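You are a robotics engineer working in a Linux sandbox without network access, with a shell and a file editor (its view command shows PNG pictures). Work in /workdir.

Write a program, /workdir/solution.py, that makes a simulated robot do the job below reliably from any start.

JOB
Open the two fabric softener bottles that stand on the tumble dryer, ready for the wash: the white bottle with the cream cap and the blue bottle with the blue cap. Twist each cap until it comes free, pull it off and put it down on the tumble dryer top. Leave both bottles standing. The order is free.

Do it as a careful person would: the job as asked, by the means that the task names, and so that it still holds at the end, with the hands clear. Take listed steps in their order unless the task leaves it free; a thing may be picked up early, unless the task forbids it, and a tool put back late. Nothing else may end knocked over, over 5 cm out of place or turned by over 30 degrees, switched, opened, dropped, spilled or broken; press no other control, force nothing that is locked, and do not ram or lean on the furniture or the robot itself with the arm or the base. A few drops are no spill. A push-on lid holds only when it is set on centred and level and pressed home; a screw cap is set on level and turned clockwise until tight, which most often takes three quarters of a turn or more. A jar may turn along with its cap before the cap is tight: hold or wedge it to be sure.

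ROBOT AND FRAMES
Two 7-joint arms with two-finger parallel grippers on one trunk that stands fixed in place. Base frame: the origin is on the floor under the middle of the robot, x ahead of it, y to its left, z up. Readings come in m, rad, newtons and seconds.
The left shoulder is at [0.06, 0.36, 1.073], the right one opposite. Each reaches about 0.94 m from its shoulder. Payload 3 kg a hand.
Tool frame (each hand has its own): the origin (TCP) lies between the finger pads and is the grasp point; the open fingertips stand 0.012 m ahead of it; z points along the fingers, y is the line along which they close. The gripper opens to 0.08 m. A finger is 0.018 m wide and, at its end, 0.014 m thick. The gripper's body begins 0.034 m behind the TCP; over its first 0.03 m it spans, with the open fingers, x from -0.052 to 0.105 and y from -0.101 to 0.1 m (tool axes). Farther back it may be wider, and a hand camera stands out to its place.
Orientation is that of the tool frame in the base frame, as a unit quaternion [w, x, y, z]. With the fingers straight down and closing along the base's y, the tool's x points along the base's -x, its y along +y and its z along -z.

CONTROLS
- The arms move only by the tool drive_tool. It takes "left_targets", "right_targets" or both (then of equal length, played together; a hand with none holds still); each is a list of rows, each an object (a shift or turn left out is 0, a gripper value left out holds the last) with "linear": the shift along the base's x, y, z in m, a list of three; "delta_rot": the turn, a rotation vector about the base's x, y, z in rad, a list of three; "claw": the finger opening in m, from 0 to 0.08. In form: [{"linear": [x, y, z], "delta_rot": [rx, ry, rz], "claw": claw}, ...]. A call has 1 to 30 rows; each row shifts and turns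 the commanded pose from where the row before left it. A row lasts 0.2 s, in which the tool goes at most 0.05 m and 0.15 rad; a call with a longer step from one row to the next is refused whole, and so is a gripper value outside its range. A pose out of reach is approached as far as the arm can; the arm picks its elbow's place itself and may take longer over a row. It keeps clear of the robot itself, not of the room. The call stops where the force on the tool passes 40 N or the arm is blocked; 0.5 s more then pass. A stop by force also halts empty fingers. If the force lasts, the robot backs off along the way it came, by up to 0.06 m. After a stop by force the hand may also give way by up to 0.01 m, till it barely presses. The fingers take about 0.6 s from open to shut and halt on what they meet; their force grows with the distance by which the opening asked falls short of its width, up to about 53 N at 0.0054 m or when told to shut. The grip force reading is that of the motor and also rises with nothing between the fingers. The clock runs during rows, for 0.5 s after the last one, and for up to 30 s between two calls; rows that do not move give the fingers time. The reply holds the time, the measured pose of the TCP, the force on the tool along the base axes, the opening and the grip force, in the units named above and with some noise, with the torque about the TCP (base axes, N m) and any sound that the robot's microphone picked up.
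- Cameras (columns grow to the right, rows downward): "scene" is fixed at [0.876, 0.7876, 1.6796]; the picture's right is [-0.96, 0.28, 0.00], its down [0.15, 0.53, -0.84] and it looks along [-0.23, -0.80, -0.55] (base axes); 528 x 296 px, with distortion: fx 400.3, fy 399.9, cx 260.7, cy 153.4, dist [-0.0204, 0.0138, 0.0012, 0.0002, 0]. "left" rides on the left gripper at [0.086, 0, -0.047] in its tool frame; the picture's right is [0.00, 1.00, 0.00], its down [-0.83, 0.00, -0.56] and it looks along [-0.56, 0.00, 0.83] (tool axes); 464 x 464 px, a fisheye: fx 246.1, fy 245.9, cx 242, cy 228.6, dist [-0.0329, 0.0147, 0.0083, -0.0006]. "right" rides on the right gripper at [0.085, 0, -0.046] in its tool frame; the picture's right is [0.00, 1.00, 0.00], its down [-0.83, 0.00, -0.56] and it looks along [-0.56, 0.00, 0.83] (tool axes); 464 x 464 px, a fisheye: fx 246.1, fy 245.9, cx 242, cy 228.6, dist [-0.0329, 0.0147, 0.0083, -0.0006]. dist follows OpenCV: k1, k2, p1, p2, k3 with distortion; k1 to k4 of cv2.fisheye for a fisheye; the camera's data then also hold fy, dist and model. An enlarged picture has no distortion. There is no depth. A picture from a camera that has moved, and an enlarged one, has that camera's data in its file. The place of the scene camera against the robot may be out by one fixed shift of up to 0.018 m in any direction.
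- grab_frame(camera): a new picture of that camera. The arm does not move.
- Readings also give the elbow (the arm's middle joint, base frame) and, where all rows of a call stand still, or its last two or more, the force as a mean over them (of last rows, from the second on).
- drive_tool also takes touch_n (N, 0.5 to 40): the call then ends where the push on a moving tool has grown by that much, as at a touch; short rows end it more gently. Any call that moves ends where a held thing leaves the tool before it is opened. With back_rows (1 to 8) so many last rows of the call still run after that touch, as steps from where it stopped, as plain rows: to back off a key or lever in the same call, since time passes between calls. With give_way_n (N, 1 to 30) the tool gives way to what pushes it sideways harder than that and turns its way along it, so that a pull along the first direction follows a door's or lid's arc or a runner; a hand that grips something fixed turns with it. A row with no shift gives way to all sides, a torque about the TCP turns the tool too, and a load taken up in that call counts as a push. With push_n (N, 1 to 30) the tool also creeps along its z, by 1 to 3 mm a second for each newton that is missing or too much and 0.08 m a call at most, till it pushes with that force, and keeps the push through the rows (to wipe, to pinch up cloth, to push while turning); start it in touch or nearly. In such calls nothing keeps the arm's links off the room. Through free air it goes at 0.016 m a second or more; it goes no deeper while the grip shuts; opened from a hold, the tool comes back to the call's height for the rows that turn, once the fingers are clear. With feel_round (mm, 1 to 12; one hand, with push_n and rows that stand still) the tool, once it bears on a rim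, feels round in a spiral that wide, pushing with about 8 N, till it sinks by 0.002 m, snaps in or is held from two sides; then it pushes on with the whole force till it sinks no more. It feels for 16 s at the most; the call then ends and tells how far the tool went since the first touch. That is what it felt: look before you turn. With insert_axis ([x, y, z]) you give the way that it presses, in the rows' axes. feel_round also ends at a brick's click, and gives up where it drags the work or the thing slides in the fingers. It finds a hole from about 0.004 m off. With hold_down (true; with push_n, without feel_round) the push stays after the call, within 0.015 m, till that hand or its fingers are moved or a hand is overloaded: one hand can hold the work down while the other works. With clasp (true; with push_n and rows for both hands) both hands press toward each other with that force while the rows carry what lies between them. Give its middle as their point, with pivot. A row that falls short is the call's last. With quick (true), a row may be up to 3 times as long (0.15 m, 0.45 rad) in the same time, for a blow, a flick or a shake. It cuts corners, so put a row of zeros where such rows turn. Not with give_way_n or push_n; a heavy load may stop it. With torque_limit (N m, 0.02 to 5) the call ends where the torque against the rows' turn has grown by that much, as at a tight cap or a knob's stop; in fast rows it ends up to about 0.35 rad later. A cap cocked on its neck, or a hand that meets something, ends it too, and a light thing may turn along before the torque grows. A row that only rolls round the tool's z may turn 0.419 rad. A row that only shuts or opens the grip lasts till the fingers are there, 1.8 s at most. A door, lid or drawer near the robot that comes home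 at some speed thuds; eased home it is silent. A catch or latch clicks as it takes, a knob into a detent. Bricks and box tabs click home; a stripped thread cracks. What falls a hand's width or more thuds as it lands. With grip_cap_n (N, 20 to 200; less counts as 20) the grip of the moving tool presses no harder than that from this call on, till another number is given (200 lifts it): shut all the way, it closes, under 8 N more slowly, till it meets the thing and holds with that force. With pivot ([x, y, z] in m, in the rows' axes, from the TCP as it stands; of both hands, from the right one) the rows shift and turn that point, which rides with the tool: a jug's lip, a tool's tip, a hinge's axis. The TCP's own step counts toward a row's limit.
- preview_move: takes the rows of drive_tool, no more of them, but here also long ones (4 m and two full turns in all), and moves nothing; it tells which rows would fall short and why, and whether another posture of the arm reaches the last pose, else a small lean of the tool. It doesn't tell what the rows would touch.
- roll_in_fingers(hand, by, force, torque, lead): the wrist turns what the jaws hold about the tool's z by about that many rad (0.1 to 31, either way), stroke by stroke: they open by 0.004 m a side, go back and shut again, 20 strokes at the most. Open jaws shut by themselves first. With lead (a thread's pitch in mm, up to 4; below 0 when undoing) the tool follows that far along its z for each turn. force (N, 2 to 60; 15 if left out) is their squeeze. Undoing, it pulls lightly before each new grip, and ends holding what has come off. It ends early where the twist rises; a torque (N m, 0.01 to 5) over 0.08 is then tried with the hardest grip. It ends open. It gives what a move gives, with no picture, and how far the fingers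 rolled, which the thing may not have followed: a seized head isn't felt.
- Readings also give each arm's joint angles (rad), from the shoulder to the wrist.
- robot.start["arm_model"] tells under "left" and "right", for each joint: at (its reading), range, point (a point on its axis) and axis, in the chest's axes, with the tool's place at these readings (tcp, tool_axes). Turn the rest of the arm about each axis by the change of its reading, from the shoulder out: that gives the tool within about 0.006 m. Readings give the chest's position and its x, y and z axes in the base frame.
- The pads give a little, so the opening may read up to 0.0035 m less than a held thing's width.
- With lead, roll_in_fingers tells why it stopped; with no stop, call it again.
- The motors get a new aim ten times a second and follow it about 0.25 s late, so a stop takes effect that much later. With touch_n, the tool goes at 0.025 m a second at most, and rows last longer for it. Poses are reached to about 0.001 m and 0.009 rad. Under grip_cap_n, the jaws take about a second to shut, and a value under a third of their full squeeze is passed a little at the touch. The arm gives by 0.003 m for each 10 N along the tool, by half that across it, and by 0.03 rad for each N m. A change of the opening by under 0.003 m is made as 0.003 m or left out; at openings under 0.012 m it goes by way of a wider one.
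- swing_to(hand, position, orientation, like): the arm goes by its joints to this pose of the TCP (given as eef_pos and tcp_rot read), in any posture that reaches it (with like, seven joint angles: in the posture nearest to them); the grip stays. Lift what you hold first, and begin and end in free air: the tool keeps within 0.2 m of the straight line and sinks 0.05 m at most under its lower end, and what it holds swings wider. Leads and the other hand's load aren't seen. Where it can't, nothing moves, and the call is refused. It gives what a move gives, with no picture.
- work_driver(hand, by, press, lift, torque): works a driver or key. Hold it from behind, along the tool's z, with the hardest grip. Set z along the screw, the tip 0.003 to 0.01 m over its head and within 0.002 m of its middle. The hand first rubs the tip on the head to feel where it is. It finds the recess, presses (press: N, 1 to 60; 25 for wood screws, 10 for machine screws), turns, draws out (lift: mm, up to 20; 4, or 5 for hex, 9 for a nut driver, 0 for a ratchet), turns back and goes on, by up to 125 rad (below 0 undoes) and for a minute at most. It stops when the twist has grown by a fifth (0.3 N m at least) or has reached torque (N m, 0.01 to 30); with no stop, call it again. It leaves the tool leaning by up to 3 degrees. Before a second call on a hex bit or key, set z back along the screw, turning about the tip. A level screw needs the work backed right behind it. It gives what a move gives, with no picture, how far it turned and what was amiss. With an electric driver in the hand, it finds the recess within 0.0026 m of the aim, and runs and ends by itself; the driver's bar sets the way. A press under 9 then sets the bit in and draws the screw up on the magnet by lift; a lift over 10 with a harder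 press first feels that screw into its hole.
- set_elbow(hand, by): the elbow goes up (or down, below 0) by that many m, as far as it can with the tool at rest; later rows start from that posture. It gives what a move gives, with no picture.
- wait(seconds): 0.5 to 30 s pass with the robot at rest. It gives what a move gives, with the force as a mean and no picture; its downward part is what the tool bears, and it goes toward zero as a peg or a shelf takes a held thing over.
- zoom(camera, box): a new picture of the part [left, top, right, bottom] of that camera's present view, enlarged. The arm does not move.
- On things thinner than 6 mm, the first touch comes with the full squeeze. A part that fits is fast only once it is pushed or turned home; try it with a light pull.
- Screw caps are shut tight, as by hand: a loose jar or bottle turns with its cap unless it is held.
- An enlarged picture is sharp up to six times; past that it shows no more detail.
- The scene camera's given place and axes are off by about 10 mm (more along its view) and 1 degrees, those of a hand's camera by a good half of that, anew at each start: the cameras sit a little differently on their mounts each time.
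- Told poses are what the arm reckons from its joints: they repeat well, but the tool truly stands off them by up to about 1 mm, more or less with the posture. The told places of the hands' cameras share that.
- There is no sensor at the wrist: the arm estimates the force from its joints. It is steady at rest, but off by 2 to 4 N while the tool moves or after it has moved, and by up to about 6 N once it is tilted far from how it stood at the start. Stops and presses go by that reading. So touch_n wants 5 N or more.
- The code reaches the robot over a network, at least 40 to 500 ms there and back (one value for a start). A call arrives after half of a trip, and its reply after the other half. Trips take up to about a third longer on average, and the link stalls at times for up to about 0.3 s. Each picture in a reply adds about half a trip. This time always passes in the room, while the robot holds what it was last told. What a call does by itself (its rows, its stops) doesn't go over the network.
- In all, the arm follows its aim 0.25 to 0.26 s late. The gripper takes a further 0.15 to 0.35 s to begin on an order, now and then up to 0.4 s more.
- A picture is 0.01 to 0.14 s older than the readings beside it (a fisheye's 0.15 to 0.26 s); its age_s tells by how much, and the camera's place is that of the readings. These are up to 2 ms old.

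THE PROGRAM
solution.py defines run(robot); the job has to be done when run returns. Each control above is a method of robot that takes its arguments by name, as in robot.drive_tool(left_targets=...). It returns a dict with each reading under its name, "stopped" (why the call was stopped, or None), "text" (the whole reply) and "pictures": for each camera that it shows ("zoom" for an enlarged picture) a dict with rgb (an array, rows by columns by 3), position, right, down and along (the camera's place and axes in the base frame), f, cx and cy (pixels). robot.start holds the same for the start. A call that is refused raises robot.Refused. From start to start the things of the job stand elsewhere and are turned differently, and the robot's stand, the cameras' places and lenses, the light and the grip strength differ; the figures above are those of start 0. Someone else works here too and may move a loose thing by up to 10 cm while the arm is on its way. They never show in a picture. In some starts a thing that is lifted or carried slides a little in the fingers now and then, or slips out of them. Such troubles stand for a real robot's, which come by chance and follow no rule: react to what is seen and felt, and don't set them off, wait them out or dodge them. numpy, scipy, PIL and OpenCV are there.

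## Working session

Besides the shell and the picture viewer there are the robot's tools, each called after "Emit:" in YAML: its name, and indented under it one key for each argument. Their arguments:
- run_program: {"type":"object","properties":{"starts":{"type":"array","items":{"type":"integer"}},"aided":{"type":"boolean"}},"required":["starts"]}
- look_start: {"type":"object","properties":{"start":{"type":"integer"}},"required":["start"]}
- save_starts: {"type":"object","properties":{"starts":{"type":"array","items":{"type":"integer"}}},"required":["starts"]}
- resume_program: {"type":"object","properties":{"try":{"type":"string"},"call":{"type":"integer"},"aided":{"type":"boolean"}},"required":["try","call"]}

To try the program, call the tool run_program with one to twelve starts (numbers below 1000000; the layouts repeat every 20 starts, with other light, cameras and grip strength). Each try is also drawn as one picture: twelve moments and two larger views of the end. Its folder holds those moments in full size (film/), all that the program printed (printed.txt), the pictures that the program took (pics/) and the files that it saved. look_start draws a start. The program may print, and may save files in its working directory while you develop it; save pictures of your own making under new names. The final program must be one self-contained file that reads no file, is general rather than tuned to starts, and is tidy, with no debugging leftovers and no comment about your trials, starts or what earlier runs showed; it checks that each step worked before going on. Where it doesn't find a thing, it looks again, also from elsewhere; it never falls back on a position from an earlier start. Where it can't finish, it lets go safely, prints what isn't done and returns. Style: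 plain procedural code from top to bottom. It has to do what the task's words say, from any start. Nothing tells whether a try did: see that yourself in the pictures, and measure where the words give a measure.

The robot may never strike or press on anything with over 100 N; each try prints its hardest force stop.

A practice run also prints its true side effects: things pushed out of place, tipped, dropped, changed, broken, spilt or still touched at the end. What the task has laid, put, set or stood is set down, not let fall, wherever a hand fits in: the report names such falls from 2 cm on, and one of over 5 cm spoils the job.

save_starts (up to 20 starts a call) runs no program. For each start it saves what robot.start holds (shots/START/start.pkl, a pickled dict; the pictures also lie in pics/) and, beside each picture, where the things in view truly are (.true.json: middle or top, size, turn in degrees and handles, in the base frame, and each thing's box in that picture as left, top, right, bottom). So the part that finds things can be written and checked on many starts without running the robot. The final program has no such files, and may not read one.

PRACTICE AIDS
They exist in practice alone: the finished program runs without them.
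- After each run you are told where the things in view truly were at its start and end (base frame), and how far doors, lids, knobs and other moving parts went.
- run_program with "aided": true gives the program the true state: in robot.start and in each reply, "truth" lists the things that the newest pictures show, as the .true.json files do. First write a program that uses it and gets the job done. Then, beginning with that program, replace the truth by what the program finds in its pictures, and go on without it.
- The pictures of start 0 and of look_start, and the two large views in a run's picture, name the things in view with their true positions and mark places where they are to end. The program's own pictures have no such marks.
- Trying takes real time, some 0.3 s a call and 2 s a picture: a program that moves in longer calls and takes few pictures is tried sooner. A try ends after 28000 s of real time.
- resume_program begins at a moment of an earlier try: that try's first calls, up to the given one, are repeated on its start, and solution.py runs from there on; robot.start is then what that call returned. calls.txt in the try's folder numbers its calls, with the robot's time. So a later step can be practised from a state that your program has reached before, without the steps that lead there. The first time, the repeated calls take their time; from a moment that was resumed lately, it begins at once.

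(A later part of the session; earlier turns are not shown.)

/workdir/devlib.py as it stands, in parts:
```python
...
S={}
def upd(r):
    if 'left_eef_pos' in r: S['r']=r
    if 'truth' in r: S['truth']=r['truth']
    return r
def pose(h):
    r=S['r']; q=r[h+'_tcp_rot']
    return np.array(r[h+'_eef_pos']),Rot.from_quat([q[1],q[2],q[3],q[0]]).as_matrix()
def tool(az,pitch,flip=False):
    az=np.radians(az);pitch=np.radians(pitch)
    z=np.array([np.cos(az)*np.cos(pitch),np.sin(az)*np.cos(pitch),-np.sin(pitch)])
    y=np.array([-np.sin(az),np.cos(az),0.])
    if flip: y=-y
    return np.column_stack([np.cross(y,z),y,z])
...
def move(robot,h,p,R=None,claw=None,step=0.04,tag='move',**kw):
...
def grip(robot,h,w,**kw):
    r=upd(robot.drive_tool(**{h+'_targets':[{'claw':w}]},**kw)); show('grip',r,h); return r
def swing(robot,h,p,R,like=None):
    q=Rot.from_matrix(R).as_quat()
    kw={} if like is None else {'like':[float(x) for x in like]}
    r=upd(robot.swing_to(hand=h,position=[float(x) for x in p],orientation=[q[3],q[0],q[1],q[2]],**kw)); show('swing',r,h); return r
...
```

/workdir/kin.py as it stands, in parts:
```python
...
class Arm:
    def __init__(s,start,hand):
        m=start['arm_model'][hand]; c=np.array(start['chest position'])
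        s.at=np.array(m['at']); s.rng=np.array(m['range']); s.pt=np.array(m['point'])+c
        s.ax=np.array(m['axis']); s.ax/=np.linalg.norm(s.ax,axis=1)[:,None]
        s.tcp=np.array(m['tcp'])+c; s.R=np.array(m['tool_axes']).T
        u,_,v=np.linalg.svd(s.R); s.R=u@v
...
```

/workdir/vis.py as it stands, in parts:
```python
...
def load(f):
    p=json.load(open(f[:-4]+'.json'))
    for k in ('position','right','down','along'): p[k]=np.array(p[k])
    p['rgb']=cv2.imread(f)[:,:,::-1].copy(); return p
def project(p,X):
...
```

```bash
cd /workdir; d=$(ls -d runs/* | tail -1); echo $d; grep -v "0.876, 0.043" $d/printed.txt | grep -v "^grip\|^wait" | cut -c1-140; tail -3 $d/calls.txt
```

```text
runs/005_start0
move t 44.6 stop None p [0.6961, -0.0594, 1.0972] F [1.1, -0.4, 0.1] T [0.04, 0.02, -0.02] w 0.0598 0.1 q [0.124, 0.532, 0.438, 1.302, -0.22
move t 49.2 stop None p [0.6965, -0.0591, 1.0977] F [0.2, 0.8, -5.0] T [0.09, 0.06, 0.04] w 0.049 52.9 q [-0.044, 0.593, 0.691, 1.29, -0.372
    fabric softener [0.697, -0.06, 0.982] -9.0 0
    lid [0.697, -0.06, 1.101] -144.0 0
pull t 51.1 stop None p [0.6971, -0.0595, 1.1013] F [0.4, 0.6, -9.1] T [-0.09, -0.03, 0.09] w 0.049 52.3 q [-0.04, 0.593, 0.691, 1.278, -0.3
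    fabric softener [0.697, -0.06, 0.985] -9.0 0
    lid [0.697, -0.06, 1.105] -144.0 0
move t 52.0 stop None p [0.6963, -0.0591, 1.0985] F [0.6, -0.4, -8.2] T [0.06, -0.03, 0.12] w 0.049 52.4 q [-0.042, 0.592, 0.691, 1.288, -0.
move t 56.9 stop None p [0.6962, -0.0592, 1.1002] F [0.6, -0.4, -0.5] T [-0.01, 0.1, -0.05] w 0.0602 0.1 q [0.133, 0.532, 0.429, 1.292, -0.2
move t 61.6 stop None p [0.6965, -0.0593, 1.1008] F [1.0, 0.2, 6.0] T [-0.07, -0.03, -0.13] w 0.0496 52.8 q [-0.04, 0.59, 0.686, 1.285, -0.3
    fabric softener [0.696, -0.059, 0.981] -9.0 0
    lid [0.696, -0.06, 1.102] -54.0 0
pull t 63.5 stop None p [0.6962, -0.0595, 1.1021] F [1.5, 0.4, 0.0] T [-0.01, 0.02, -0.18] w 0.0496 52.9 q [-0.038, 0.592, 0.686, 1.276, -0.
    fabric softener [0.696, -0.059, 0.981] -9.0 0
    lid [0.696, -0.06, 1.103] -54.0 1
pull t 64.3 stop None p [0.6962, -0.0594, 1.109] F [0.5, 0.2, -0.6] T [0.03, -0.05, -0.14] w 0.0496 52.9 q [-0.035, 0.59, 0.686, 1.26, -0.35
    fabric softener [0.696, -0.059, 0.981] -9.0 0
    lid [0.696, -0.06, 1.11] -54.0 1
pull t 65.2 stop None p [0.6955, -0.0593, 1.1148] F [0.6, 0.2, -1.1] T [0.01, -0.05, -0.11] w 0.0496 52.9 q [-0.031, 0.586, 0.686, 1.25, -0.
    fabric softener [0.696, -0.059, 0.981] -9.0 0
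    lid [0.695, -0.06, 1.116] -54.0 1
pull t 66.1 stop None p [0.6957, -0.0592, 1.1207] F [0.1, 0.3, -1.1] T [-0.03, -0.03, -0.08] w 0.0496 53.3 q [-0.028, 0.588, 0.686, 1.232, -
    fabric softener [0.696, -0.059, 0.981] -9.0 0
    lid [0.696, -0.059, 1.122] -54.0 1
pull t 66.9 stop None p [0.6955, -0.059, 1.1267] F [0.4, 0.3, 0.1] T [-0.04, -0.07, -0.04] w 0.0496 53.2 q [-0.023, 0.588, 0.684, 1.215, -0.
    fabric softener [0.696, -0.059, 0.981] -9.0 0
    lid [0.695, -0.059, 1.127] -54.0 1
pull t 67.8 stop None p [0.6957, -0.0595, 1.133] F [0.6, -0.2, -1.0] T [0.01, -0.03, -0.13] w 0.0496 53.2 q [-0.017, 0.59, 0.684, 1.196, -0.
    fabric softener [0.696, -0.059, 0.981] -9.0 0
    lid [0.696, -0.06, 1.134] -54.0 1
pull t 68.6 stop None p [0.6957, -0.0595, 1.1391] F [1.0, -0.2, -0.9] T [0.11, -0.05, -0.15] w 0.0496 53.1 q [-0.012, 0.59, 0.684, 1.176, -0
    fabric softener [0.696, -0.059, 0.981] -9.0 0
    lid [0.696, -0.06, 1.14] -54.0 1
64 68.8 s zoom
65 68.9 s grab_frame
66 69.0 s grab_frame
```

```bash
cd /workdir; ls runs/005_start0/pics/*.png | tail -3; python3 -c "
import cv2,glob,numpy as np
f=sorted(glob.glob('runs/005_start0/pics/*.png'))[-3:]
ims=[cv2.imread(x) for x in f]
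ims[0]=cv2.resize(ims[0],(828,464))
cv2.imwrite('t.png',np.hstack(ims))"
```

```text
runs/005_start0/pics/074_zoom.png
runs/005_start0/pics/075_right.png
runs/005_start0/pics/076_left.png
```

View /workdir/t.png

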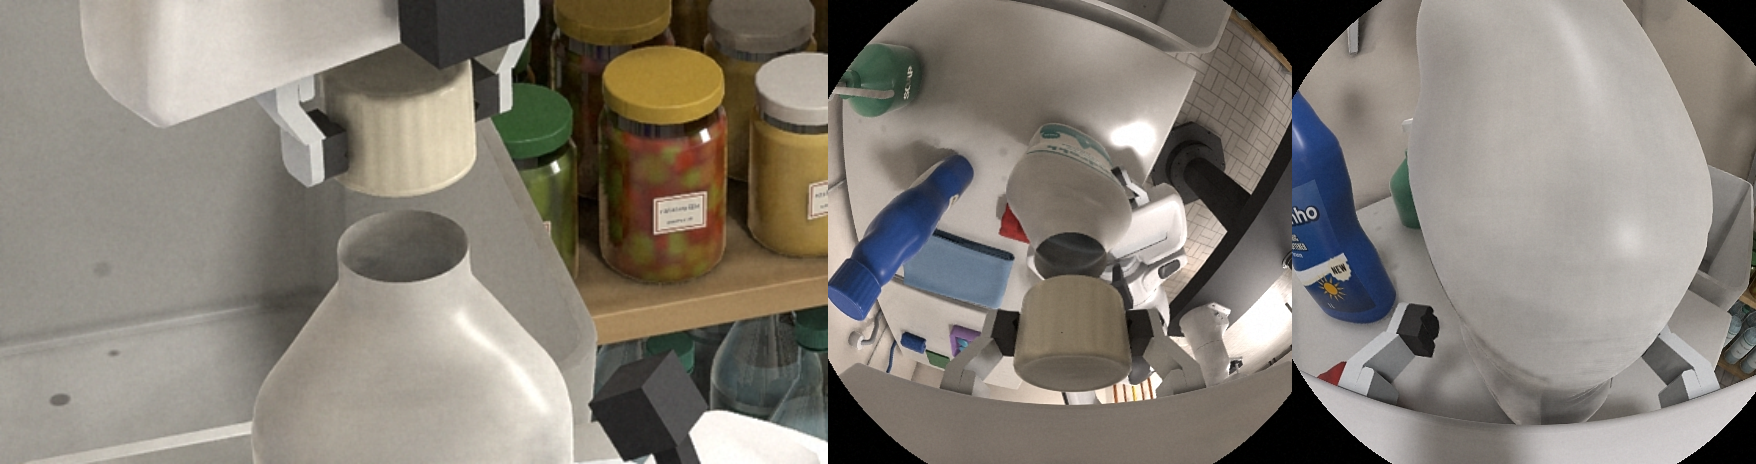

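```bash
cd /workdir; cat > body.py <<'E'
def show(tag,r,h):
    t=[x for x in r.get('truth',[]) if x['name']=='fabric softener']
    t=min(t,key=lambda x:np.hypot(*(np.array(x['centre'][:2])-r[h+'_eef_pos'][:2])))
    print(tag,r['time_s'],(r['stopped'] or '')[:90],r[h+'_eef_pos'],'F',r[h+'_force'],'T',r[h+'_ft_torque'],'w',r[h+'_grip_width'],t['centre'],t['yaw'],t['tilt'], r[h+'_joint angles'] if tag in('swing','turn') else '', r.get('sound',''))
def run(robot):
    upd(robot.start)
    b=[np.array(t['centre']) for t in S['truth'] if t['name']=='fabric softener']
    c=max(b,key=lambda p:p[0]); c[2]=1.101
    h='left'
    az=np.degrees(np.arctan2(c[1]-0.36,c[0]-0.06))
    R=tool(az,40,True)
    swing(robot,h,[0.5,0.3,1.3],tool(az,60,True),like=[0.2,-0.3,0,1.8,0,1.0,-3.1])
    robot.grab_frame(camera='left');robot.grab_frame(camera='right')
    pre=c-0.08*R[:,2]
    swing(robot,h,[pre[0],pre[1],1.2],R,like=[0.4,0.7,0,1.2,0,0.5,-3.1])
    robot.grab_frame(camera='left')
    move(robot,h,pre,R); robot.grab_frame(camera='left')
    move(robot,h,c,R,step=0.02); robot.grab_frame(camera='left')
    for d in (20,40,0,-15,-25,0):
        move(robot,h,c,tool(az+d,40,True),tag='turn')
    grip(robot,h,0.0)
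    move(robot,h,c+[0,0,0.008],R,step=0.004,tag='lift')
    for k in range(12):
        d=[-0.03,0,0] if k%4<2 else [0.03,0,0]
        r=upd(robot.drive_tool(left_targets=[{'linear':(np.array(d)/6).tolist()}]*6+[{}]*2,touch_n=6)); show('seg',r,h)
        if r['stopped']: print(r['text'][-400:]); robot.grab_frame(camera='left'); break
    move(robot,h,pose(h)[0]-[0,0,0.012],step=0.002,touch_n=7,tag='down')
    grip(robot,h,0.08)
    move(robot,h,pre,R)
E
cat devlib.py body.py > solution.py
```

```text
(no output)
```

Emit:
run_program:
  starts: [0,10]
  aided: true

```text
start 0: the program ran to its end; ended at 52 s after 32 calls; force stops 0; side effects: none; picture: runs/006_start0/film.png
truly, at the start (base frame, m): fabric softener middle [0.696, -0.061, 0.981], turned -43.0 degrees; tumble dryer top top [0.855, 0.05, 0.85], turned -90.0 degrees; fabric softener middle [0.876, 0.043, 0.981], turned -132.0 degrees; lid middle [0.696, -0.061, 1.098], turned -43.0 degrees
truly, at the end (base frame, m): fabric softener middle [0.696, -0.061, 0.981], turned -43.0 degrees; tumble dryer top top [0.855, 0.05, 0.85], turned -90.0 degrees; fabric softener middle [0.875, 0.045, 0.981], turned -129.0 degrees; lid middle [0.875, 0.045, 1.098], turned -129.0 degrees; lid middle [0.696, -0.061, 1.098], turned -43.0 degrees; soap jar pump middle [0.981, -0.11, 0.995], slid to -0.0 (shut 0.0, open 0.013); rolled socks middle [0.72, 0.07, 0.88], turned 0.0 degrees; rolled socks middle [1.04, 0.0, 1.38], turned 0.0 degrees; hand towel middle [0.858, 0.241, 0.861], its own corners [[0.982, 0.156, 0.853], [0.985, 0.164, 0.859], [0.989, 0.172, 0.864], [0.971, 0.155, 0.868]], 26% lying open; soap jar middle [1.0, -0.11, 0.906], turned -90.0 degrees
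truly, parts that move: soap jar pump slides from 0 (shut) to 13 (open) mm: -0 at the start, -0 to -0 on the way, -0 at the end; tumble dryer program dial turns from 0 (shut) to 315 (open) degrees: -0 at the start, -0 to -0 on the way, -0 at the end; tumble dryer water tank slides from 0 (shut) to 200 (open) mm: 0 at the start, 0 to 0 on the way, 0 at the end
3, 0.817, 0.485, 1.211, -0.115, 0.339, -3.459] 
turn 17.2  [0.8757, 0.044, 1.1016] F [-0.8, -3.6, 0.0] T [0.24, -0.32, 0.42] w 0.08 [0.876, 0.043, 0.981] -132.0 0 [-0.133, 0.92, 0.766, 1.155, -0.23, 0.452, -3.627] 
turn 18.6  [0.8763, 0.0429, 1.1004] F [-1.5, -3.1, -0.3] T [0.18, -0.25, 0.48] w 0.08 [0.876, 0.043, 0.981] -132.0 0 [0.145, 0.782, 0.307, 1.218, -0.454, 0.311, -2.875] 
grip 20.4  [0.8766, 0.0424, 1.1008] F [-1.2, -3.1, 0.7] T [0.33, -0.25, 0.46] w 0.0493 [0.876, 0.043, 0.982] -132.0 0  
lift 21.6  [0.8763, 0.0426, 1.1065] F [0.2, -3.3, -10.8] T [0.19, -0.15, 0.42] w 0.0493 [0.876, 0.044, 0.987] -132.0 1  
seg 23.8  [0.846, 0.0436, 1.1084] F [-1.1, -4.7, -8.7] T [0.32, -0.15, 0.74] w 0.0493 [0.846, 0.044, 0.989] -132.0 1  
seg 25.9  [0.8161, 0.0433, 1.1086] F [-0.9, -3.3, -9.5] T [0.11, -0.34, 0.49] w 0.0493 [0.816, 0.044, 0.989] -132.0 1  
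seg 28.1  [0.8462, 0.0433, 1.1083] F [-2.2, -2.7, -9.5] T [0.08, -0.39, 0.57] w 0.0493 [0.845, 0.044, 0.989] -132.0 0  
seg 30.2  [0.876, 0.0427, 1.1086] F [-0.6, -3.2, -8.9] T [0.24, -0.28, 0.49] w 0.0493 [0.875, 0.044, 0.989] -131.0 1  
seg 32.4  [0.8462, 0.0429, 1.1086] F [0.7, -3.4, -8.5] T [0.14, 0.14, 0.46] w 0.0493 [0.845, 0.044, 0.989] -131.0 0  
seg 34.5  [0.8161, 0.0434, 1.1085] F [-0.3, -3.0, -8.4] T [0.15, -0.15, 0.53] w 0.0493 [0.815, 0.044, 0.989] -131.0 0  
seg 36.7  [0.8458, 0.043, 1.1084] F [-0.9, -2.2, -7.9] T [-0.03, 0.11, 0.43] w 0.0493 [0.845, 0.044, 0.989] -131.0 1  
seg 38.9  [0.876, 0.0429, 1.1082] F [-2.0, -3.1, -7.4] T [0.02, -0.19, 0.51] w 0.049 [0.875, 0.044, 0.989] -130.0 0  
seg 41.0  [0.8462, 0.0431, 1.1084] F [0.9, -3.3, -8.1] T [0.15, -0.08, 0.42] w 0.049 [0.845, 0.044, 0.989] -130.0 0  
seg 43.2  [0.8165, 0.0426, 1.1087] F [-0.3, -3.0, -8.6] T [0.27, -0.17, 0.43] w 0.049 [0.815, 0.044, 0.989] -130.0 0  
seg 45.3  [0.8459, 0.0425, 1.1088] F [-0.7, -3.3, -9.1] T [-0.06, -0.27, 0.59] w 0.049 [0.845, 0.044, 0.989] -130.0 0  
seg 47.5  [0.8759, 0.0432, 1.1085] F [-0.8, -4.0, -7.4] T [0.14, -0.05, 0.57] w 0.049 [0.875, 0.044, 0.989] -129.0 0  
down 49.7 stopped in row 7 (left hand): the force on the tool changed by as much as was asked; the c [0.8762, 0.0434, 1.1014] F [-1.1, -3.0, -3.5] T [0.22, -0.07, 0.6] w 0.049 [0.875, 0.044, 0.982] -129.0 0  
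grip 50.9  [0.8762, 0.0434, 1.1017] F [-0.8, -3.2, 0.6] T [0.25, -0.09, 0.56] w 0.08 [0.875, 0.045, 0.981] -129.0 0  
move 52.0  [0.8187, 0.0647, 1.1511] F [0.3, -4.7, -0.2] T [0.25, -0.18, 0.54] w 0.08 [0.875, 0.045, 0.981] -129.0 0

start 10: the program ran to its end; ended at 39 s after 27 calls; force stops 0; side effects: fabric softener was pushed out of place; picture: runs/006_start10/film.png
truly, at the start (base frame, m): fabric softener middle [0.674, -0.146, 0.981], turned 103.0 degrees; tumble dryer top top [0.905, 0.05, 0.85], turned -90.0 degrees; fabric softener middle [0.889, -0.058, 0.981], turned -90.0 degrees; lid middle [0.674, -0.146, 1.098], turned 103.0 degrees; lid middle [0.889, -0.058, 1.098], turned -90.0 degrees
truly, at the end (base frame, m): fabric softener middle [0.674, -0.146, 0.981], turned 103.0 degrees; tumble dryer top top [0.905, 0.05, 0.85], turned -90.0 degrees; fabric softener middle [0.825, -0.058, 0.981], turned -91.0 degrees; lid middle [0.825, -0.058, 1.098], turned -91.0 degrees; lid middle [0.674, -0.146, 1.098], turned 103.0 degrees; soap jar pump middle [1.031, -0.11, 0.995], slid to -0.0 (shut 0.0, open 0.013); rolled socks middle [0.77, 0.07, 0.88], turned 0.0 degrees; rolled socks middle [1.09, 0.0, 1.38], turned 0.0 degrees; soap jar middle [1.05, -0.11, 0.906], turned -90.0 degrees; hand towel middle [0.908, 0.241, 0.861], its own corners [[1.032, 0.156, 0.853], [1.035, 0.164, 0.859], [1.039, 0.172, 0.864], [1.021, 0.155, 0.868]], 26% lying open; tumble dryer program dial middle [0.606, 0.055, 0.776], turned to -0.0 degrees (shut 0.0, open 315.0)
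truly, parts that move: soap jar pump slides from 0 (shut) to 13 (open) mm: -0 at the start, -0 to -0 on the way, -0 at the end; tumble dryer program dial turns from 0 (shut) to 315 (open) degrees: -0 at the start, -0 to -0 on the way, -0 at the end
, 0.34, -0.43] w 0.0799 [0.889, -0.058, 0.981] -90.0 0 [0.461, 1.185, 0.017, 0.464, -0.014, 0.625, -3.145] 
turn 18.3  [0.8869, -0.0574, 1.1003] F [2.0, 2.7, 0.0] T [0.08, 0.21, -0.24] w 0.0799 [0.889, -0.058, 0.981] -90.0 0 [0.4, 1.168, 0.176, 0.499, 0.058, 0.632, -3.437] 
turn 19.9  [0.8855, -0.0565, 1.0994] F [0.9, 1.8, -1.0] T [0.02, 0.1, -0.25] w 0.0799 [0.889, -0.058, 0.981] -90.0 0 [0.387, 1.216, 0.227, 0.41, 0.084, 0.691, -3.531] 
turn 21.8  [0.8885, -0.0579, 1.1029] F [1.1, 2.2, -1.3] T [0.02, 0.05, -0.2] w 0.0799 [0.889, -0.058, 0.981] -90.0 0 [0.459, 1.215, 0.035, 0.408, -0.033, 0.644, -3.138] 
grip 23.6  [0.8886, -0.0577, 1.1027] F [0.7, 2.9, -1.6] T [-0.02, 0.03, -0.32] w 0.049 [0.889, -0.058, 0.981] -90.0 0  
lift 24.7  [0.8883, -0.0569, 1.1054] F [2.4, 1.4, -10.0] T [0.01, 0.19, -0.11] w 0.049 [0.889, -0.056, 0.984] -89.0 1  
seg 26.2  [0.8745, -0.059, 1.1093] F [2.4, 4.1, -8.3] T [-0.13, 0.12, -0.26] w 0.049 [0.875, -0.058, 0.988] -89.0 1  
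seg 27.2  [0.8742, -0.0593, 1.1082] F [2.2, 3.9, -8.2] T [-0.06, 0.07, -0.21] w 0.049 [0.875, -0.058, 0.987] -89.0 1  
seg 28.7  [0.8874, -0.0586, 1.1083] F [0.9, 1.4, -8.2] T [0.08, 0.28, -0.44] w 0.049 [0.888, -0.058, 0.987] -89.0 1  
seg 29.6  [0.8872, -0.0588, 1.1087] F [1.5, 2.9, -8.9] T [0.05, 0.28, -0.43] w 0.049 [0.888, -0.058, 0.988] -89.0 1  
seg 32.1  [0.857, -0.0579, 1.1086] F [3.6, 2.1, -8.9] T [0.03, 0.26, -0.28] w 0.049 [0.858, -0.057, 0.987] -89.0 1  
seg 34.4 stopped in row 8 (left hand): the force on the tool changed by as much as was asked; the c [0.8279, -0.0581, 1.1114] F [1.7, 1.0, 1.1] T [-0.11, 0.11, -0.23] w 0.0515 [0.825, -0.058, 0.981] -91.0 0  
.798, 0.012, 1.552, 0.122]
right_elbow: [0.0751, -0.354, 1.3991]
left joints allow a turn about the tool's z of: [0.873, -5.76]
chest position: [0.0002, 0.0001, 1.0729]
chest axes: [[1.0, 0.0, -0.0001], [0.0, 1.0, 0.0], [0.0001, 0.0, 1.0]]
stopped in row 8 (left hand): the force on the tool changed by as much as was asked; the commanded pose now lies on the row's line, as far along as the tool got
down 36.3 stopped in row 4 (left hand): the force on the tool changed by as much as was asked; the c [0.8275, -0.0583, 1.111] F [2.2, 2.0, 0.9] T [0.19, 0.15, -0.24] w 0.049 [0.825, -0.058, 0.982] -91.0 0  
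grip 37.6  [0.8275, -0.0584, 1.1109] F [1.7, 2.5, 0.7] T [0.1, 0.27, -0.26] w 0.0799 [0.825, -0.058, 0.981] -91.0 0  
move 38.7  [0.8341, -0.0298, 1.1528] F [-0.4, 1.7, -0.1] T [0.17, -0.15, -0.14] w 0.0799 [0.825, -0.058, 0.981] -91.0 0
```

```bash
cd /workdir; for d in $(ls -d runs/* | tail -2); do echo $d; cut -c1-270 $d/printed.txt | head -24; done
```

```text
runs/006_start0
swing 5.5  [0.4999, 0.2995, 1.2999] F [-1.0, -1.4, 0.3] T [0.23, -0.37, 0.25] w 0.08 [0.696, -0.061, 0.981] -43.0 0 [0.66, -0.71, -0.401, 2.26, -0.25, 1.026, -3.163] 
swing 8.3  [0.8191, 0.0653, 1.2004] F [-0.4, -3.1, 1.6] T [0.27, -0.03, 0.77] w 0.08 [0.876, 0.043, 0.981] -132.0 0 [0.23, 0.45, 0.164, 1.482, -0.159, 0.346, -3.042] 
move 9.4  [0.8184, 0.065, 1.1521] F [-2.1, -4.0, 0.9] T [0.3, -0.1, 0.49] w 0.08 [0.876, 0.043, 0.981] -132.0 0  
move 11.0  [0.876, 0.0432, 1.1011] F [-1.1, -2.6, 0.4] T [0.21, -0.15, 0.6] w 0.08 [0.876, 0.043, 0.981] -132.0 0  
turn 12.3  [0.8761, 0.0427, 1.1008] F [-0.4, -3.1, 0.6] T [0.24, 0.06, 0.69] w 0.08 [0.876, 0.043, 0.981] -132.0 0 [0.553, 0.782, -0.26, 1.171, -0.344, 0.412, -2.456] 
turn 13.6  [0.876, 0.0426, 1.1018] F [-0.8, -2.5, -1.0] T [0.2, -0.16, 0.46] w 0.08 [0.876, 0.043, 0.981] -132.0 0 [0.682, 0.901, -0.449, 0.958, -0.389, 0.731, -2.096] 
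turn 15.2  [0.876, 0.0432, 1.1011] F [-0.3, -2.3, -0.6] T [0.1, -0.23, 0.33] w 0.08 [0.876, 0.043, 0.981] -132.0 0 [0.278, 0.756, 0.124, 1.237, -0.194, 0.283, -3.019] 
turn 16.1  [0.8759, 0.0427, 1.0999] F [-0.2, -3.4, 0.4] T [0.17, -0.09, 0.72] w 0.08 [0.876, 0.043, 0.981] -132.0 0 [0.033, 0.817, 0.485, 1.211, -0.115, 0.339, -3.459] 
turn 17.2  [0.8757, 0.044, 1.1016] F [-0.8, -3.6, 0.0] T [0.24, -0.32, 0.42] w 0.08 [0.876, 0.043, 0.981] -132.0 0 [-0.133, 0.92, 0.766, 1.155, -0.23, 0.452, -3.627] 
turn 18.6  [0.8763, 0.0429, 1.1004] F [-1.5, -3.1, -0.3] T [0.18, -0.25, 0.48] w 0.08 [0.876, 0.043, 0.981] -132.0 0 [0.145, 0.782, 0.307, 1.218, -0.454, 0.311, -2.875] 
grip 20.4  [0.8766, 0.0424, 1.1008] F [-1.2, -3.1, 0.7] T [0.33, -0.25, 0.46] w 0.0493 [0.876, 0.043, 0.982] -132.0 0  
lift 21.6  [0.8763, 0.0426, 1.1065] F [0.2, -3.3, -10.8] T [0.19, -0.15, 0.42] w 0.0493 [0.876, 0.044, 0.987] -132.0 1  
seg 23.8  [0.846, 0.0436, 1.1084] F [-1.1, -4.7, -8.7] T [0.32, -0.15, 0.74] w 0.0493 [0.846, 0.044, 0.989] -132.0 1  
seg 25.9  [0.8161, 0.0433, 1.1086] F [-0.9, -3.3, -9.5] T [0.11, -0.34, 0.49] w 0.0493 [0.816, 0.044, 0.989] -132.0 1  
seg 28.1  [0.8462, 0.0433, 1.1083] F [-2.2, -2.7, -9.5] T [0.08, -0.39, 0.57] w 0.0493 [0.845, 0.044, 0.989] -132.0 0  
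seg 30.2  [0.876, 0.0427, 1.1086] F [-0.6, -3.2, -8.9] T [0.24, -0.28, 0.49] w 0.0493 [0.875, 0.044, 0.989] -131.0 1  
seg 32.4  [0.8462, 0.0429, 1.1086] F [0.7, -3.4, -8.5] T [0.14, 0.14, 0.46] w 0.0493 [0.845, 0.044, 0.989] -131.0 0  
seg 34.5  [0.8161, 0.0434, 1.1085] F [-0.3, -3.0, -8.4] T [0.15, -0.15, 0.53] w 0.0493 [0.815, 0.044, 0.989] -131.0 0  
seg 36.7  [0.8458, 0.043, 1.1084] F [-0.9, -2.2, -7.9] T [-0.03, 0.11, 0.43] w 0.0493 [0.845, 0.044, 0.989] -131.0 1  
seg 38.9  [0.876, 0.0429, 1.1082] F [-2.0, -3.1, -7.4] T [0.02, -0.19, 0.51] w 0.049 [0.875, 0.044, 0.989] -130.0 0  
seg 41.0  [0.8462, 0.0431, 1.1084] F [0.9, -3.3, -8.1] T [0.15, -0.08, 0.42] w 0.049 [0.845, 0.044, 0.989] -130.0 0  
seg 43.2  [0.8165, 0.0426, 1.1087] F [-0.3, -3.0, -8.6] T [0.27, -0.17, 0.43] w 0.049 [0.815, 0.044, 0.989] -130.0 0  
seg 45.3  [0.8459, 0.0425, 1.1088] F [-0.7, -3.3, -9.1] T [-0.06, -0.27, 0.59] w 0.049 [0.845, 0.044, 0.989] -130.0 0  
seg 47.5  [0.8759, 0.0432, 1.1085] F [-0.8, -4.0, -7.4] T [0.14, -0.05, 0.57] w 0.049 [0.875, 0.044, 0.989] -129.0 0  
runs/006_start10
swing 6.0  [0.5003, 0.2996, 1.2996] F [0.7, 1.4, 0.0] T [-0.03, 0.25, -0.13] w 0.0799 [0.674, -0.146, 0.981] 103.0 0 [0.63, -0.696, -0.398, 2.25, -0.164, 1.031, -3.309] 
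swing 9.8  [0.8348, -0.0306, 1.1994] F [1.1, 1.6, -0.1] T [-0.13, 0.18, -0.25] w 0.0799 [0.889, -0.058, 0.981] -90.0 0 [0.45, 0.665, 0.024, 1.133, -0.023, 0.471, -3.129] 
move 11.2  [0.8338, -0.0306, 1.1531] F [2.5, 2.8, -1.1] T [-0.1, 0.21, -0.37] w 0.0799 [0.889, -0.058, 0.981] -90.0 0  
move 13.4  [0.8881, -0.0576, 1.1008] F [2.3, 3.1, -0.8] T [-0.22, 0.13, -0.15] w 0.0799 [0.889, -0.058, 0.981] -90.0 0  
turn 15.0  [0.887, -0.0569, 1.1005] F [2.1, 3.4, 0.7] T [-0.13, 0.28, -0.42] w 0.0799 [0.889, -0.058, 0.981] -90.0 0 [0.517, 1.147, -0.113, 0.534, -0.122, 0.611, -2.85] 
turn 15.9  [0.8861, -0.057, 1.1004] F [2.8, 3.9, 0.9] T [-0.13, 0.55, -0.39] w 0.0799 [0.889, -0.058, 0.981] -90.0 0 [0.539, 1.192, -0.185, 0.452, -0.119, 0.665, -2.763] 
turn 17.0  [0.8892, -0.0571, 1.1008] F [0.9, 3.0, -0.3] T [0.02, 0.34, -0.43] w 0.0799 [0.889, -0.058, 0.981] -90.0 0 [0.461, 1.185, 0.017, 0.464, -0.014, 0.625, -3.145] 
turn 18.3  [0.8869, -0.0574, 1.1003] F [2.0, 2.7, 0.0] T [0.08, 0.21, -0.24] w 0.0799 [0.889, -0.058, 0.981] -90.0 0 [0.4, 1.168, 0.176, 0.499, 0.058, 0.632, -3.437] 
turn 19.9  [0.8855, -0.0565, 1.0994] F [0.9, 1.8, -1.0] T [0.02, 0.1, -0.25] w 0.0799 [0.889, -0.058, 0.981] -90.0 0 [0.387, 1.216, 0.227, 0.41, 0.084, 0.691, -3.531] 
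turn 21.8  [0.8885, -0.0579, 1.1029] F [1.1, 2.2, -1.3] T [0.02, 0.05, -0.2] w 0.0799 [0.889, -0.058, 0.981] -90.0 0 [0.459, 1.215, 0.035, 0.408, -0.033, 0.644, -3.138] 
grip 23.6  [0.8886, -0.0577, 1.1027] F [0.7, 2.9, -1.6] T [-0.02, 0.03, -0.32] w 0.049 [0.889, -0.058, 0.981] -90.0 0  
lift 24.7  [0.8883, -0.0569, 1.1054] F [2.4, 1.4, -10.0] T [0.01, 0.19, -0.11] w 0.049 [0.889, -0.056, 0.984] -89.0 1  
seg 26.2  [0.8745, -0.059, 1.1093] F [2.4, 4.1, -8.3] T [-0.13, 0.12, -0.26] w 0.049 [0.875, -0.058, 0.988] -89.0 1  
seg 27.2  [0.8742, -0.0593, 1.1082] F [2.2, 3.9, -8.2] T [-0.06, 0.07, -0.21] w 0.049 [0.875, -0.058, 0.987] -89.0 1  
seg 28.7  [0.8874, -0.0586, 1.1083] F [0.9, 1.4, -8.2] T [0.08, 0.28, -0.44] w 0.049 [0.888, -0.058, 0.987] -89.0 1  
seg 29.6  [0.8872, -0.0588, 1.1087] F [1.5, 2.9, -8.9] T [0.05, 0.28, -0.43] w 0.049 [0.888, -0.058, 0.988] -89.0 1  
seg 32.1  [0.857, -0.0579, 1.1086] F [3.6, 2.1, -8.9] T [0.03, 0.26, -0.28] w 0.049 [0.858, -0.057, 0.987] -89.0 1  
seg 34.4 stopped in row 8 (left hand): the force on the tool changed by as much as was asked; the c [0.8279, -0.0581, 1.1114] F [1.7, 1.0, 1.1] T [-0.11, 0.11, -0.23] w 0.0515 [0.825, -0.058, 0.981] -91.0 0  
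.798, 0.012, 1.552, 0.122]
right_elbow: [0.0751, -0.354, 1.3991]
left joints allow a turn about the tool's z of: [0.873, -5.76]
chest position: [0.0002, 0.0001, 1.0729]
chest axes: [[1.0, 0.0, -0.0001], [0.0, 1.0, 0.0], [0.0001, 0.0, 1.0]]
stopped in row 8 (left hand): the force on the tool changed by as much as was asked; the commanded pose now lies on the row's line, as far along as the tool got
```

```bash
cd /workdir; python3 -c "
import cv2,glob,numpy as np
rows=[]
for d in ['006_start0','006_start10']:
    f=[x for x in sorted(glob.glob('runs/'+d+'/pics/*.png')) if '000_' not in x]
    rows.append(np.hstack([cv2.imread(x) for x in f[1:5]]))
cv2.imwrite('t.png',np.vstack(rows))"
```

```text
(no output)
```

View /workdir/t.png

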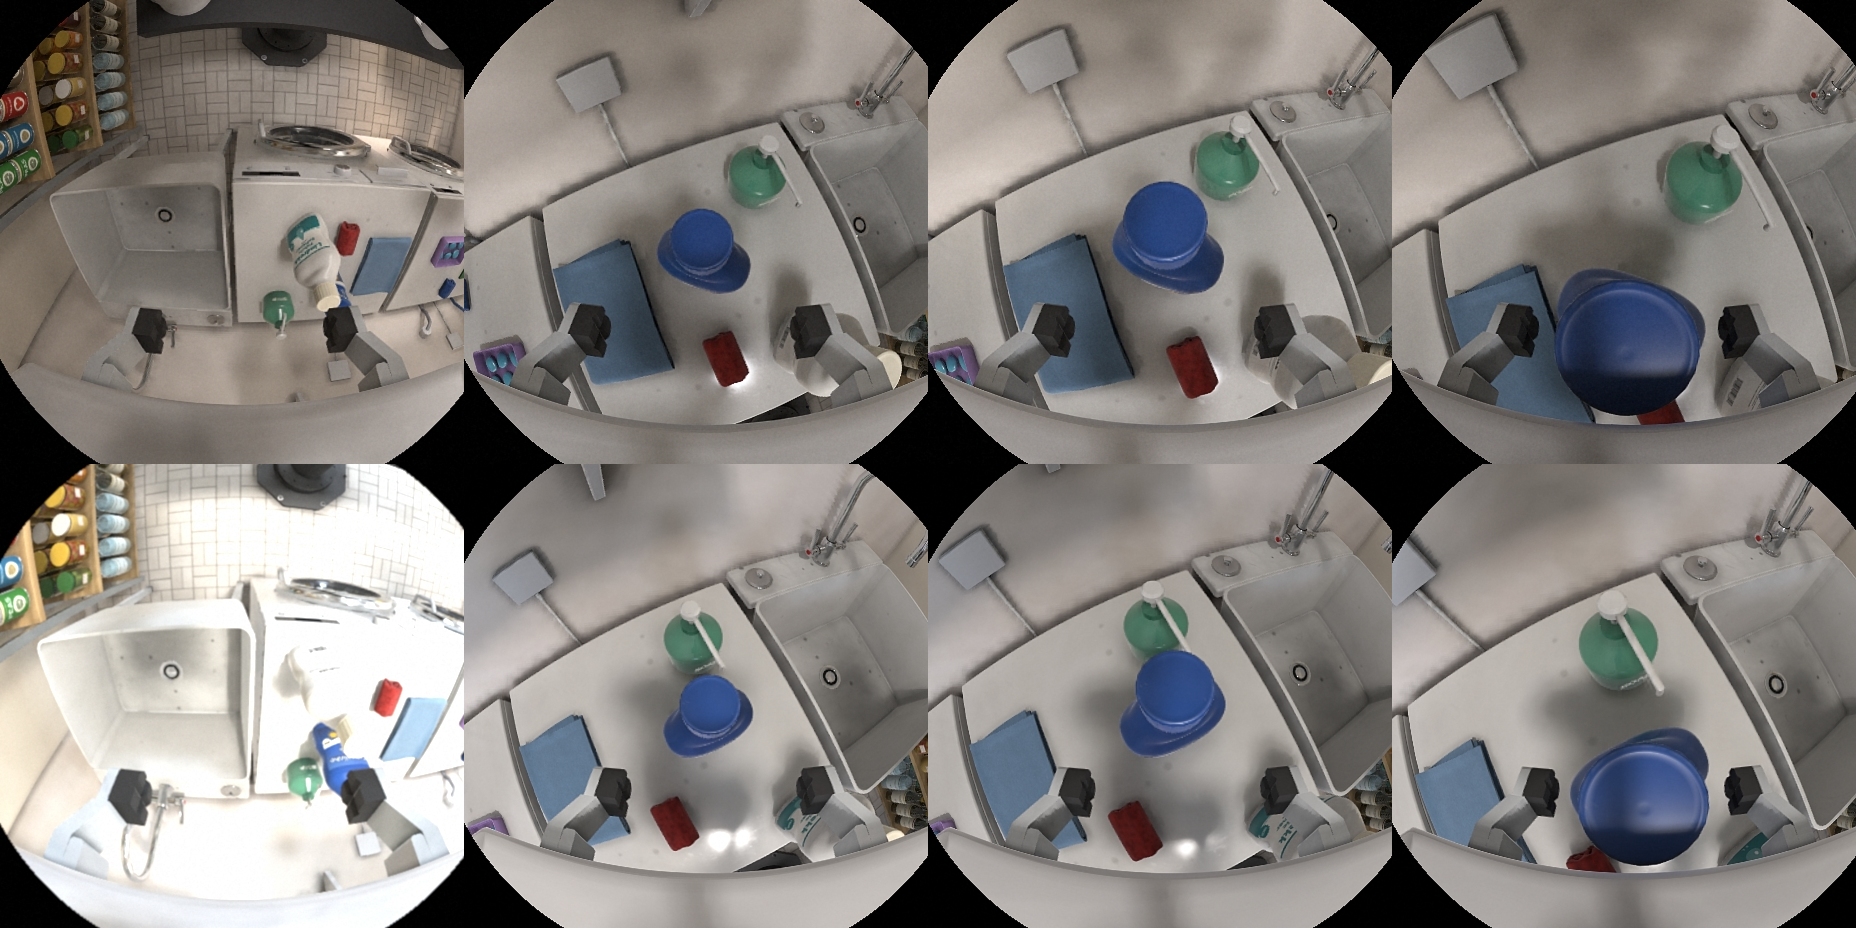

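```bash
cd /workdir; mkdir -p src; cat > src/a_geom.py <<'E'
"""Open the two fabric softener bottles on the tumble dryer.

A tight cap needs both hands, and the jaws span a bottle only across its narrow side. So each bottle is
carried by its cap, just clear of the top, to a place where one hand can hold the body while the other
loosens the cap. It is then stood back where it was, and the cap is run off and set down on the dryer.
"""
import cv2
import numpy as np
from scipy import ndimage
from scipy.optimize import least_squares
from scipy.spatial import cKDTree
from scipy.spatial.transform import Rotation

HANDS = ("left", "right")
OTHER = {"left": "right", "right": "left"}
INWARD = {"left": -1.0, "right": 1.0}
UP = np.array([0.0, 0.0, 1.0])
DEG = np.pi / 180

# The bottle: height, half width, half thickness and squareness of its sections (m, from its foot).
PROFILE = np.array([
    [0.000, 0.0500, 0.0280, 2.8], [0.004, 0.0540, 0.0315, 2.8], [0.012, 0.0560, 0.0330, 2.8],
    [0.058, 0.0560, 0.0330, 2.8], [0.080, 0.0520, 0.0315, 2.8], [0.100, 0.0497, 0.0300, 2.8],
    [0.120, 0.0520, 0.0315, 2.8], [0.145, 0.0558, 0.0330, 2.8], [0.168, 0.0555, 0.0330, 2.8],
    [0.180, 0.0515, 0.0320, 2.7], [0.200, 0.0380, 0.0280, 2.4], [0.216, 0.0265, 0.0235, 2.1],
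    [0.223, 0.0222, 0.0220, 2.0], [0.235, 0.0220, 0.0220, 2.0]])
CAP_RADIUS, CAP_FOOT, CAP_TOP = 0.0247, 0.230, 0.266
GRIP_HEIGHT = 0.250
HOLD_HEIGHT = 0.122
HOLD_OFFSET = 0.028
TRAVEL_HEIGHT = 0.350
CARRY_LIFT = 0.008

# Balls that cover the hand and its camera: x, y, z in the tool frame, and radius.
HAND_BALLS = np.array(
    [[0, s * 0.048, 0.0, 0.013] for s in (-1, 1)] + [[0, s * 0.058, -0.022, 0.014] for s in (-1, 1)]
    + [[0, y, -0.056, 0.025] for y in np.linspace(-0.08, 0.08, 7)]
    + [[0, y, -0.092, 0.033] for y in np.linspace(-0.072, 0.072, 5)]
    + [[0.086, 0, -0.047, 0.023], [0.055, 0, -0.07, 0.016], [-0.036, 0, -0.075, 0.026]]
    + [[0, s * 0.055, -0.128, 0.033] for s in (-1, 1)]
    + [[0, 0, -0.140, 0.050], [0, 0, -0.185, 0.052], [0, 0, -0.225, 0.052]])
ARM_RADII = np.array([0.056, 0.056, 0.054, 0.054, 0.035, 0.035, 0.045, 0.058, 0.060, 0.062, 0.075])
BALL_RADII = np.r_[HAND_BALLS[:, 3], ARM_RADII]


class Trouble(Exception):
    """A step did not work out."""


# ---------------------------------------------------------------- geometry

def wrap(angle, period=2 * np.pi):
    return (angle + period / 2) % period - period / 2


def spin(angle):
    """Rotation matrices about the vertical."""
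    return Rotation.from_rotvec(np.multiply.outer(angle, UP)).as_matrix()


def tool_axes(heading, pitch):
    """Tool orientations that point along a heading, pitched down, jaws level and camera on top."""
    heading, pitch = np.broadcast_arrays(heading, pitch)
    z = np.stack([np.cos(heading) * np.cos(pitch), np.sin(heading) * np.cos(pitch), -np.sin(pitch)], -1)
    y = np.stack([np.sin(heading), -np.cos(heading), np.zeros(heading.shape)], -1)
    return np.stack([np.cross(y, z), y, z], -1)


def bottle_surface(capped=True, step=0.006, around=40):
    """Rings of points on a bottle that stands at the origin with its long axis along x."""
    heights = np.arange(0, PROFILE[-1, 0] + 1e-6, step)
    a, b, n = (np.interp(heights, PROFILE[:, 0], PROFILE[:, k]) for k in (1, 2, 3))
    if capped:
        cap = np.linspace(CAP_FOOT, CAP_TOP, 7)
        body = heights < CAP_FOOT
        heights = np.r_[heights[body], cap, CAP_TOP]
        a, b = (np.r_[v[body], np.full(7, CAP_RADIUS), CAP_RADIUS / 2] for v in (a, b))
        n = np.r_[n[body], np.full(8, 2.0)]
    t = np.arange(around) * 2 * np.pi / around
    r = (np.abs(np.cos(t)) ** n[:, None] + np.abs(np.sin(t)) ** n[:, None]) ** (-1 / n[:, None])
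    return np.stack([a[:, None] * r * np.cos(t), b[:, None] * r * np.sin(t), heights[:, None] + 0 * t], -1)


def placed(points, pose, height):
    """Points of a thing that stands at pose (x, y, yaw) on a top of that height."""
    return points @ spin(pose[2]).T + [pose[0], pose[1], height]


# ---------------------------------------------------------------- arms

def read_arms(start):
    chest, axes = np.array(start["chest position"]), np.array(start["chest axes"]).T
    arms = {}
    for hand in HANDS:
        model = start["arm_model"][hand]
        axis = np.array(model["axis"]) @ axes.T
        arms[hand] = {
            "at": np.array(model["at"]), "range": np.array(model["range"]),
            "point": np.array(model["point"]) @ axes.T + chest,
            "axis": axis / np.linalg.norm(axis, axis=1, keepdims=True),
            "tcp": axes @ model["tcp"] + chest,
            "tool": Rotation.from_matrix(axes @ np.array(model["tool_axes"]).T).as_matrix(),
            "inward": INWARD[hand]}
    return arms


def forward(arm, q):
    """Tool positions and orientations, joint points and joint axes for rows of joint angles."""
    turn, shift = np.tile(np.eye(3), (len(q), 1, 1)), np.zeros((len(q), 3))
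    points, axes = [], []
    for point, axis, angle in zip(arm["point"], arm["axis"], (q - arm["at"]).T):
        points.append(turn @ point + shift)
        axes.append(turn @ axis)
        k = np.cross(np.eye(3), axis)
        turn = turn @ (np.eye(3) + np.sin(angle)[:, None, None] * k + (1 - np.cos(angle))[:, None, None] * (k @ k))
        shift = points[-1] - turn @ point
    return turn @ arm["tcp"] + shift, turn @ arm["tool"], np.stack(points, 1), np.stack(axes, 1)


def inverse(arm, position, axes, q, rounds):
    """Joint angles near q for rows of tool poses, and whether each is reached with room to spare."""
    low, high = arm["range"][:, 0] + 0.06, arm["range"][:, 1] - 0.06
    low[3] = 0.64
    for k in range(rounds + 1):
        p, r, points, joint_axes = forward(arm, q)
        error = np.c_[position - p, 0.25 * Rotation.from_matrix(axes @ r.transpose(0, 2, 1)).as_rotvec()]
        beyond = np.clip(q, low, high) - q
        reached = (np.linalg.norm(error, axis=1) < 0.001) & (np.abs(beyond).max(1) < 0.03)
        if k == rounds or reached.all():
            return q, reached
        jac = np.concatenate([np.cross(joint_axes, p[:, None] - points), 0.25 * joint_axes], 2)
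        damping = 2e-4 + 0.05 * (beyond != 0) + 0.1 * (error ** 2).sum(1, keepdims=True)
        step = np.linalg.solve(jac @ jac.transpose(0, 2, 1) + damping[:, :, None] * np.eye(7),
                               jac @ error[:, :, None] + (damping * beyond)[:, :, None])[:, :, 0]
        q = q + step / np.maximum(1, np.abs(step).max(1, keepdims=True) / 0.4)


def hand_balls(position, axes):
    return position[..., None, :] + HAND_BALLS[:, :3] @ np.swapaxes(axes, -1, -2)


def arm_balls(arm, q):
    """Centres of the balls that cover hand, wrist and forearm."""
    position, axes, points, joint_axes = forward(arm, q)
    wrist, elbow = points[:, 4], points[:, 3]
    back, side = -arm["inward"] * joint_axes[:, 4], arm["inward"] * joint_axes[:, 5]
    centres = [wrist, (wrist + position - 0.21 * axes[:, :, 2]) / 2, wrist + 0.04 * side, wrist + 0.078 * side,
               wrist + 0.085 * side + 0.07 * back, wrist + 0.08 * side + 0.12 * back,
               wrist + 0.05 * side + 0.17 * back, wrist + 0.22 * back, wrist + 0.28 * back,
               wrist + 0.34 * back, elbow]
    return np.concatenate([hand_balls(position, axes), np.stack(centres, 1)], 1)
E
cat > t2.py <<'E'
exec(open('src/a_geom.py').read())
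import pickle, vis
out=[]
for i,box in [(19,(250,0,528,156)),(14,(250,0,528,156)),(18,(200,0,478,156)),(13,(0,0,278,156))]:
    s=pickle.load(open(f'shots/{i}/start.pkl','rb')); arms=read_arms(s); p=s['pictures']['scene']
    im=cv2.resize(p['rgb'][:,:,::-1],None,fx=3,fy=3,interpolation=cv2.INTER_CUBIC)
    for h in HANDS:
        B=arm_balls(arms[h],np.array([s[h+'_joint angles']]))[0]
        uv=vis.project(p,B); d=(B-p['position'])@p['along']
        for (u,v),r,z in zip(uv,BALL_RADII,d): cv2.circle(im,(int(u*3+1),int(v*3+1)),int(3*r*p['f']/z),(0,0,255) if h=='left' else (0,200,0),1)
    out.append(im[box[1]*3:box[3]*3,box[0]*3:box[2]*3])
cv2.imwrite('t.png',np.vstack([np.hstack(out[:2]),np.hstack(out[2:])]))
E
python3 t2.py
```

```text
(no output)
```

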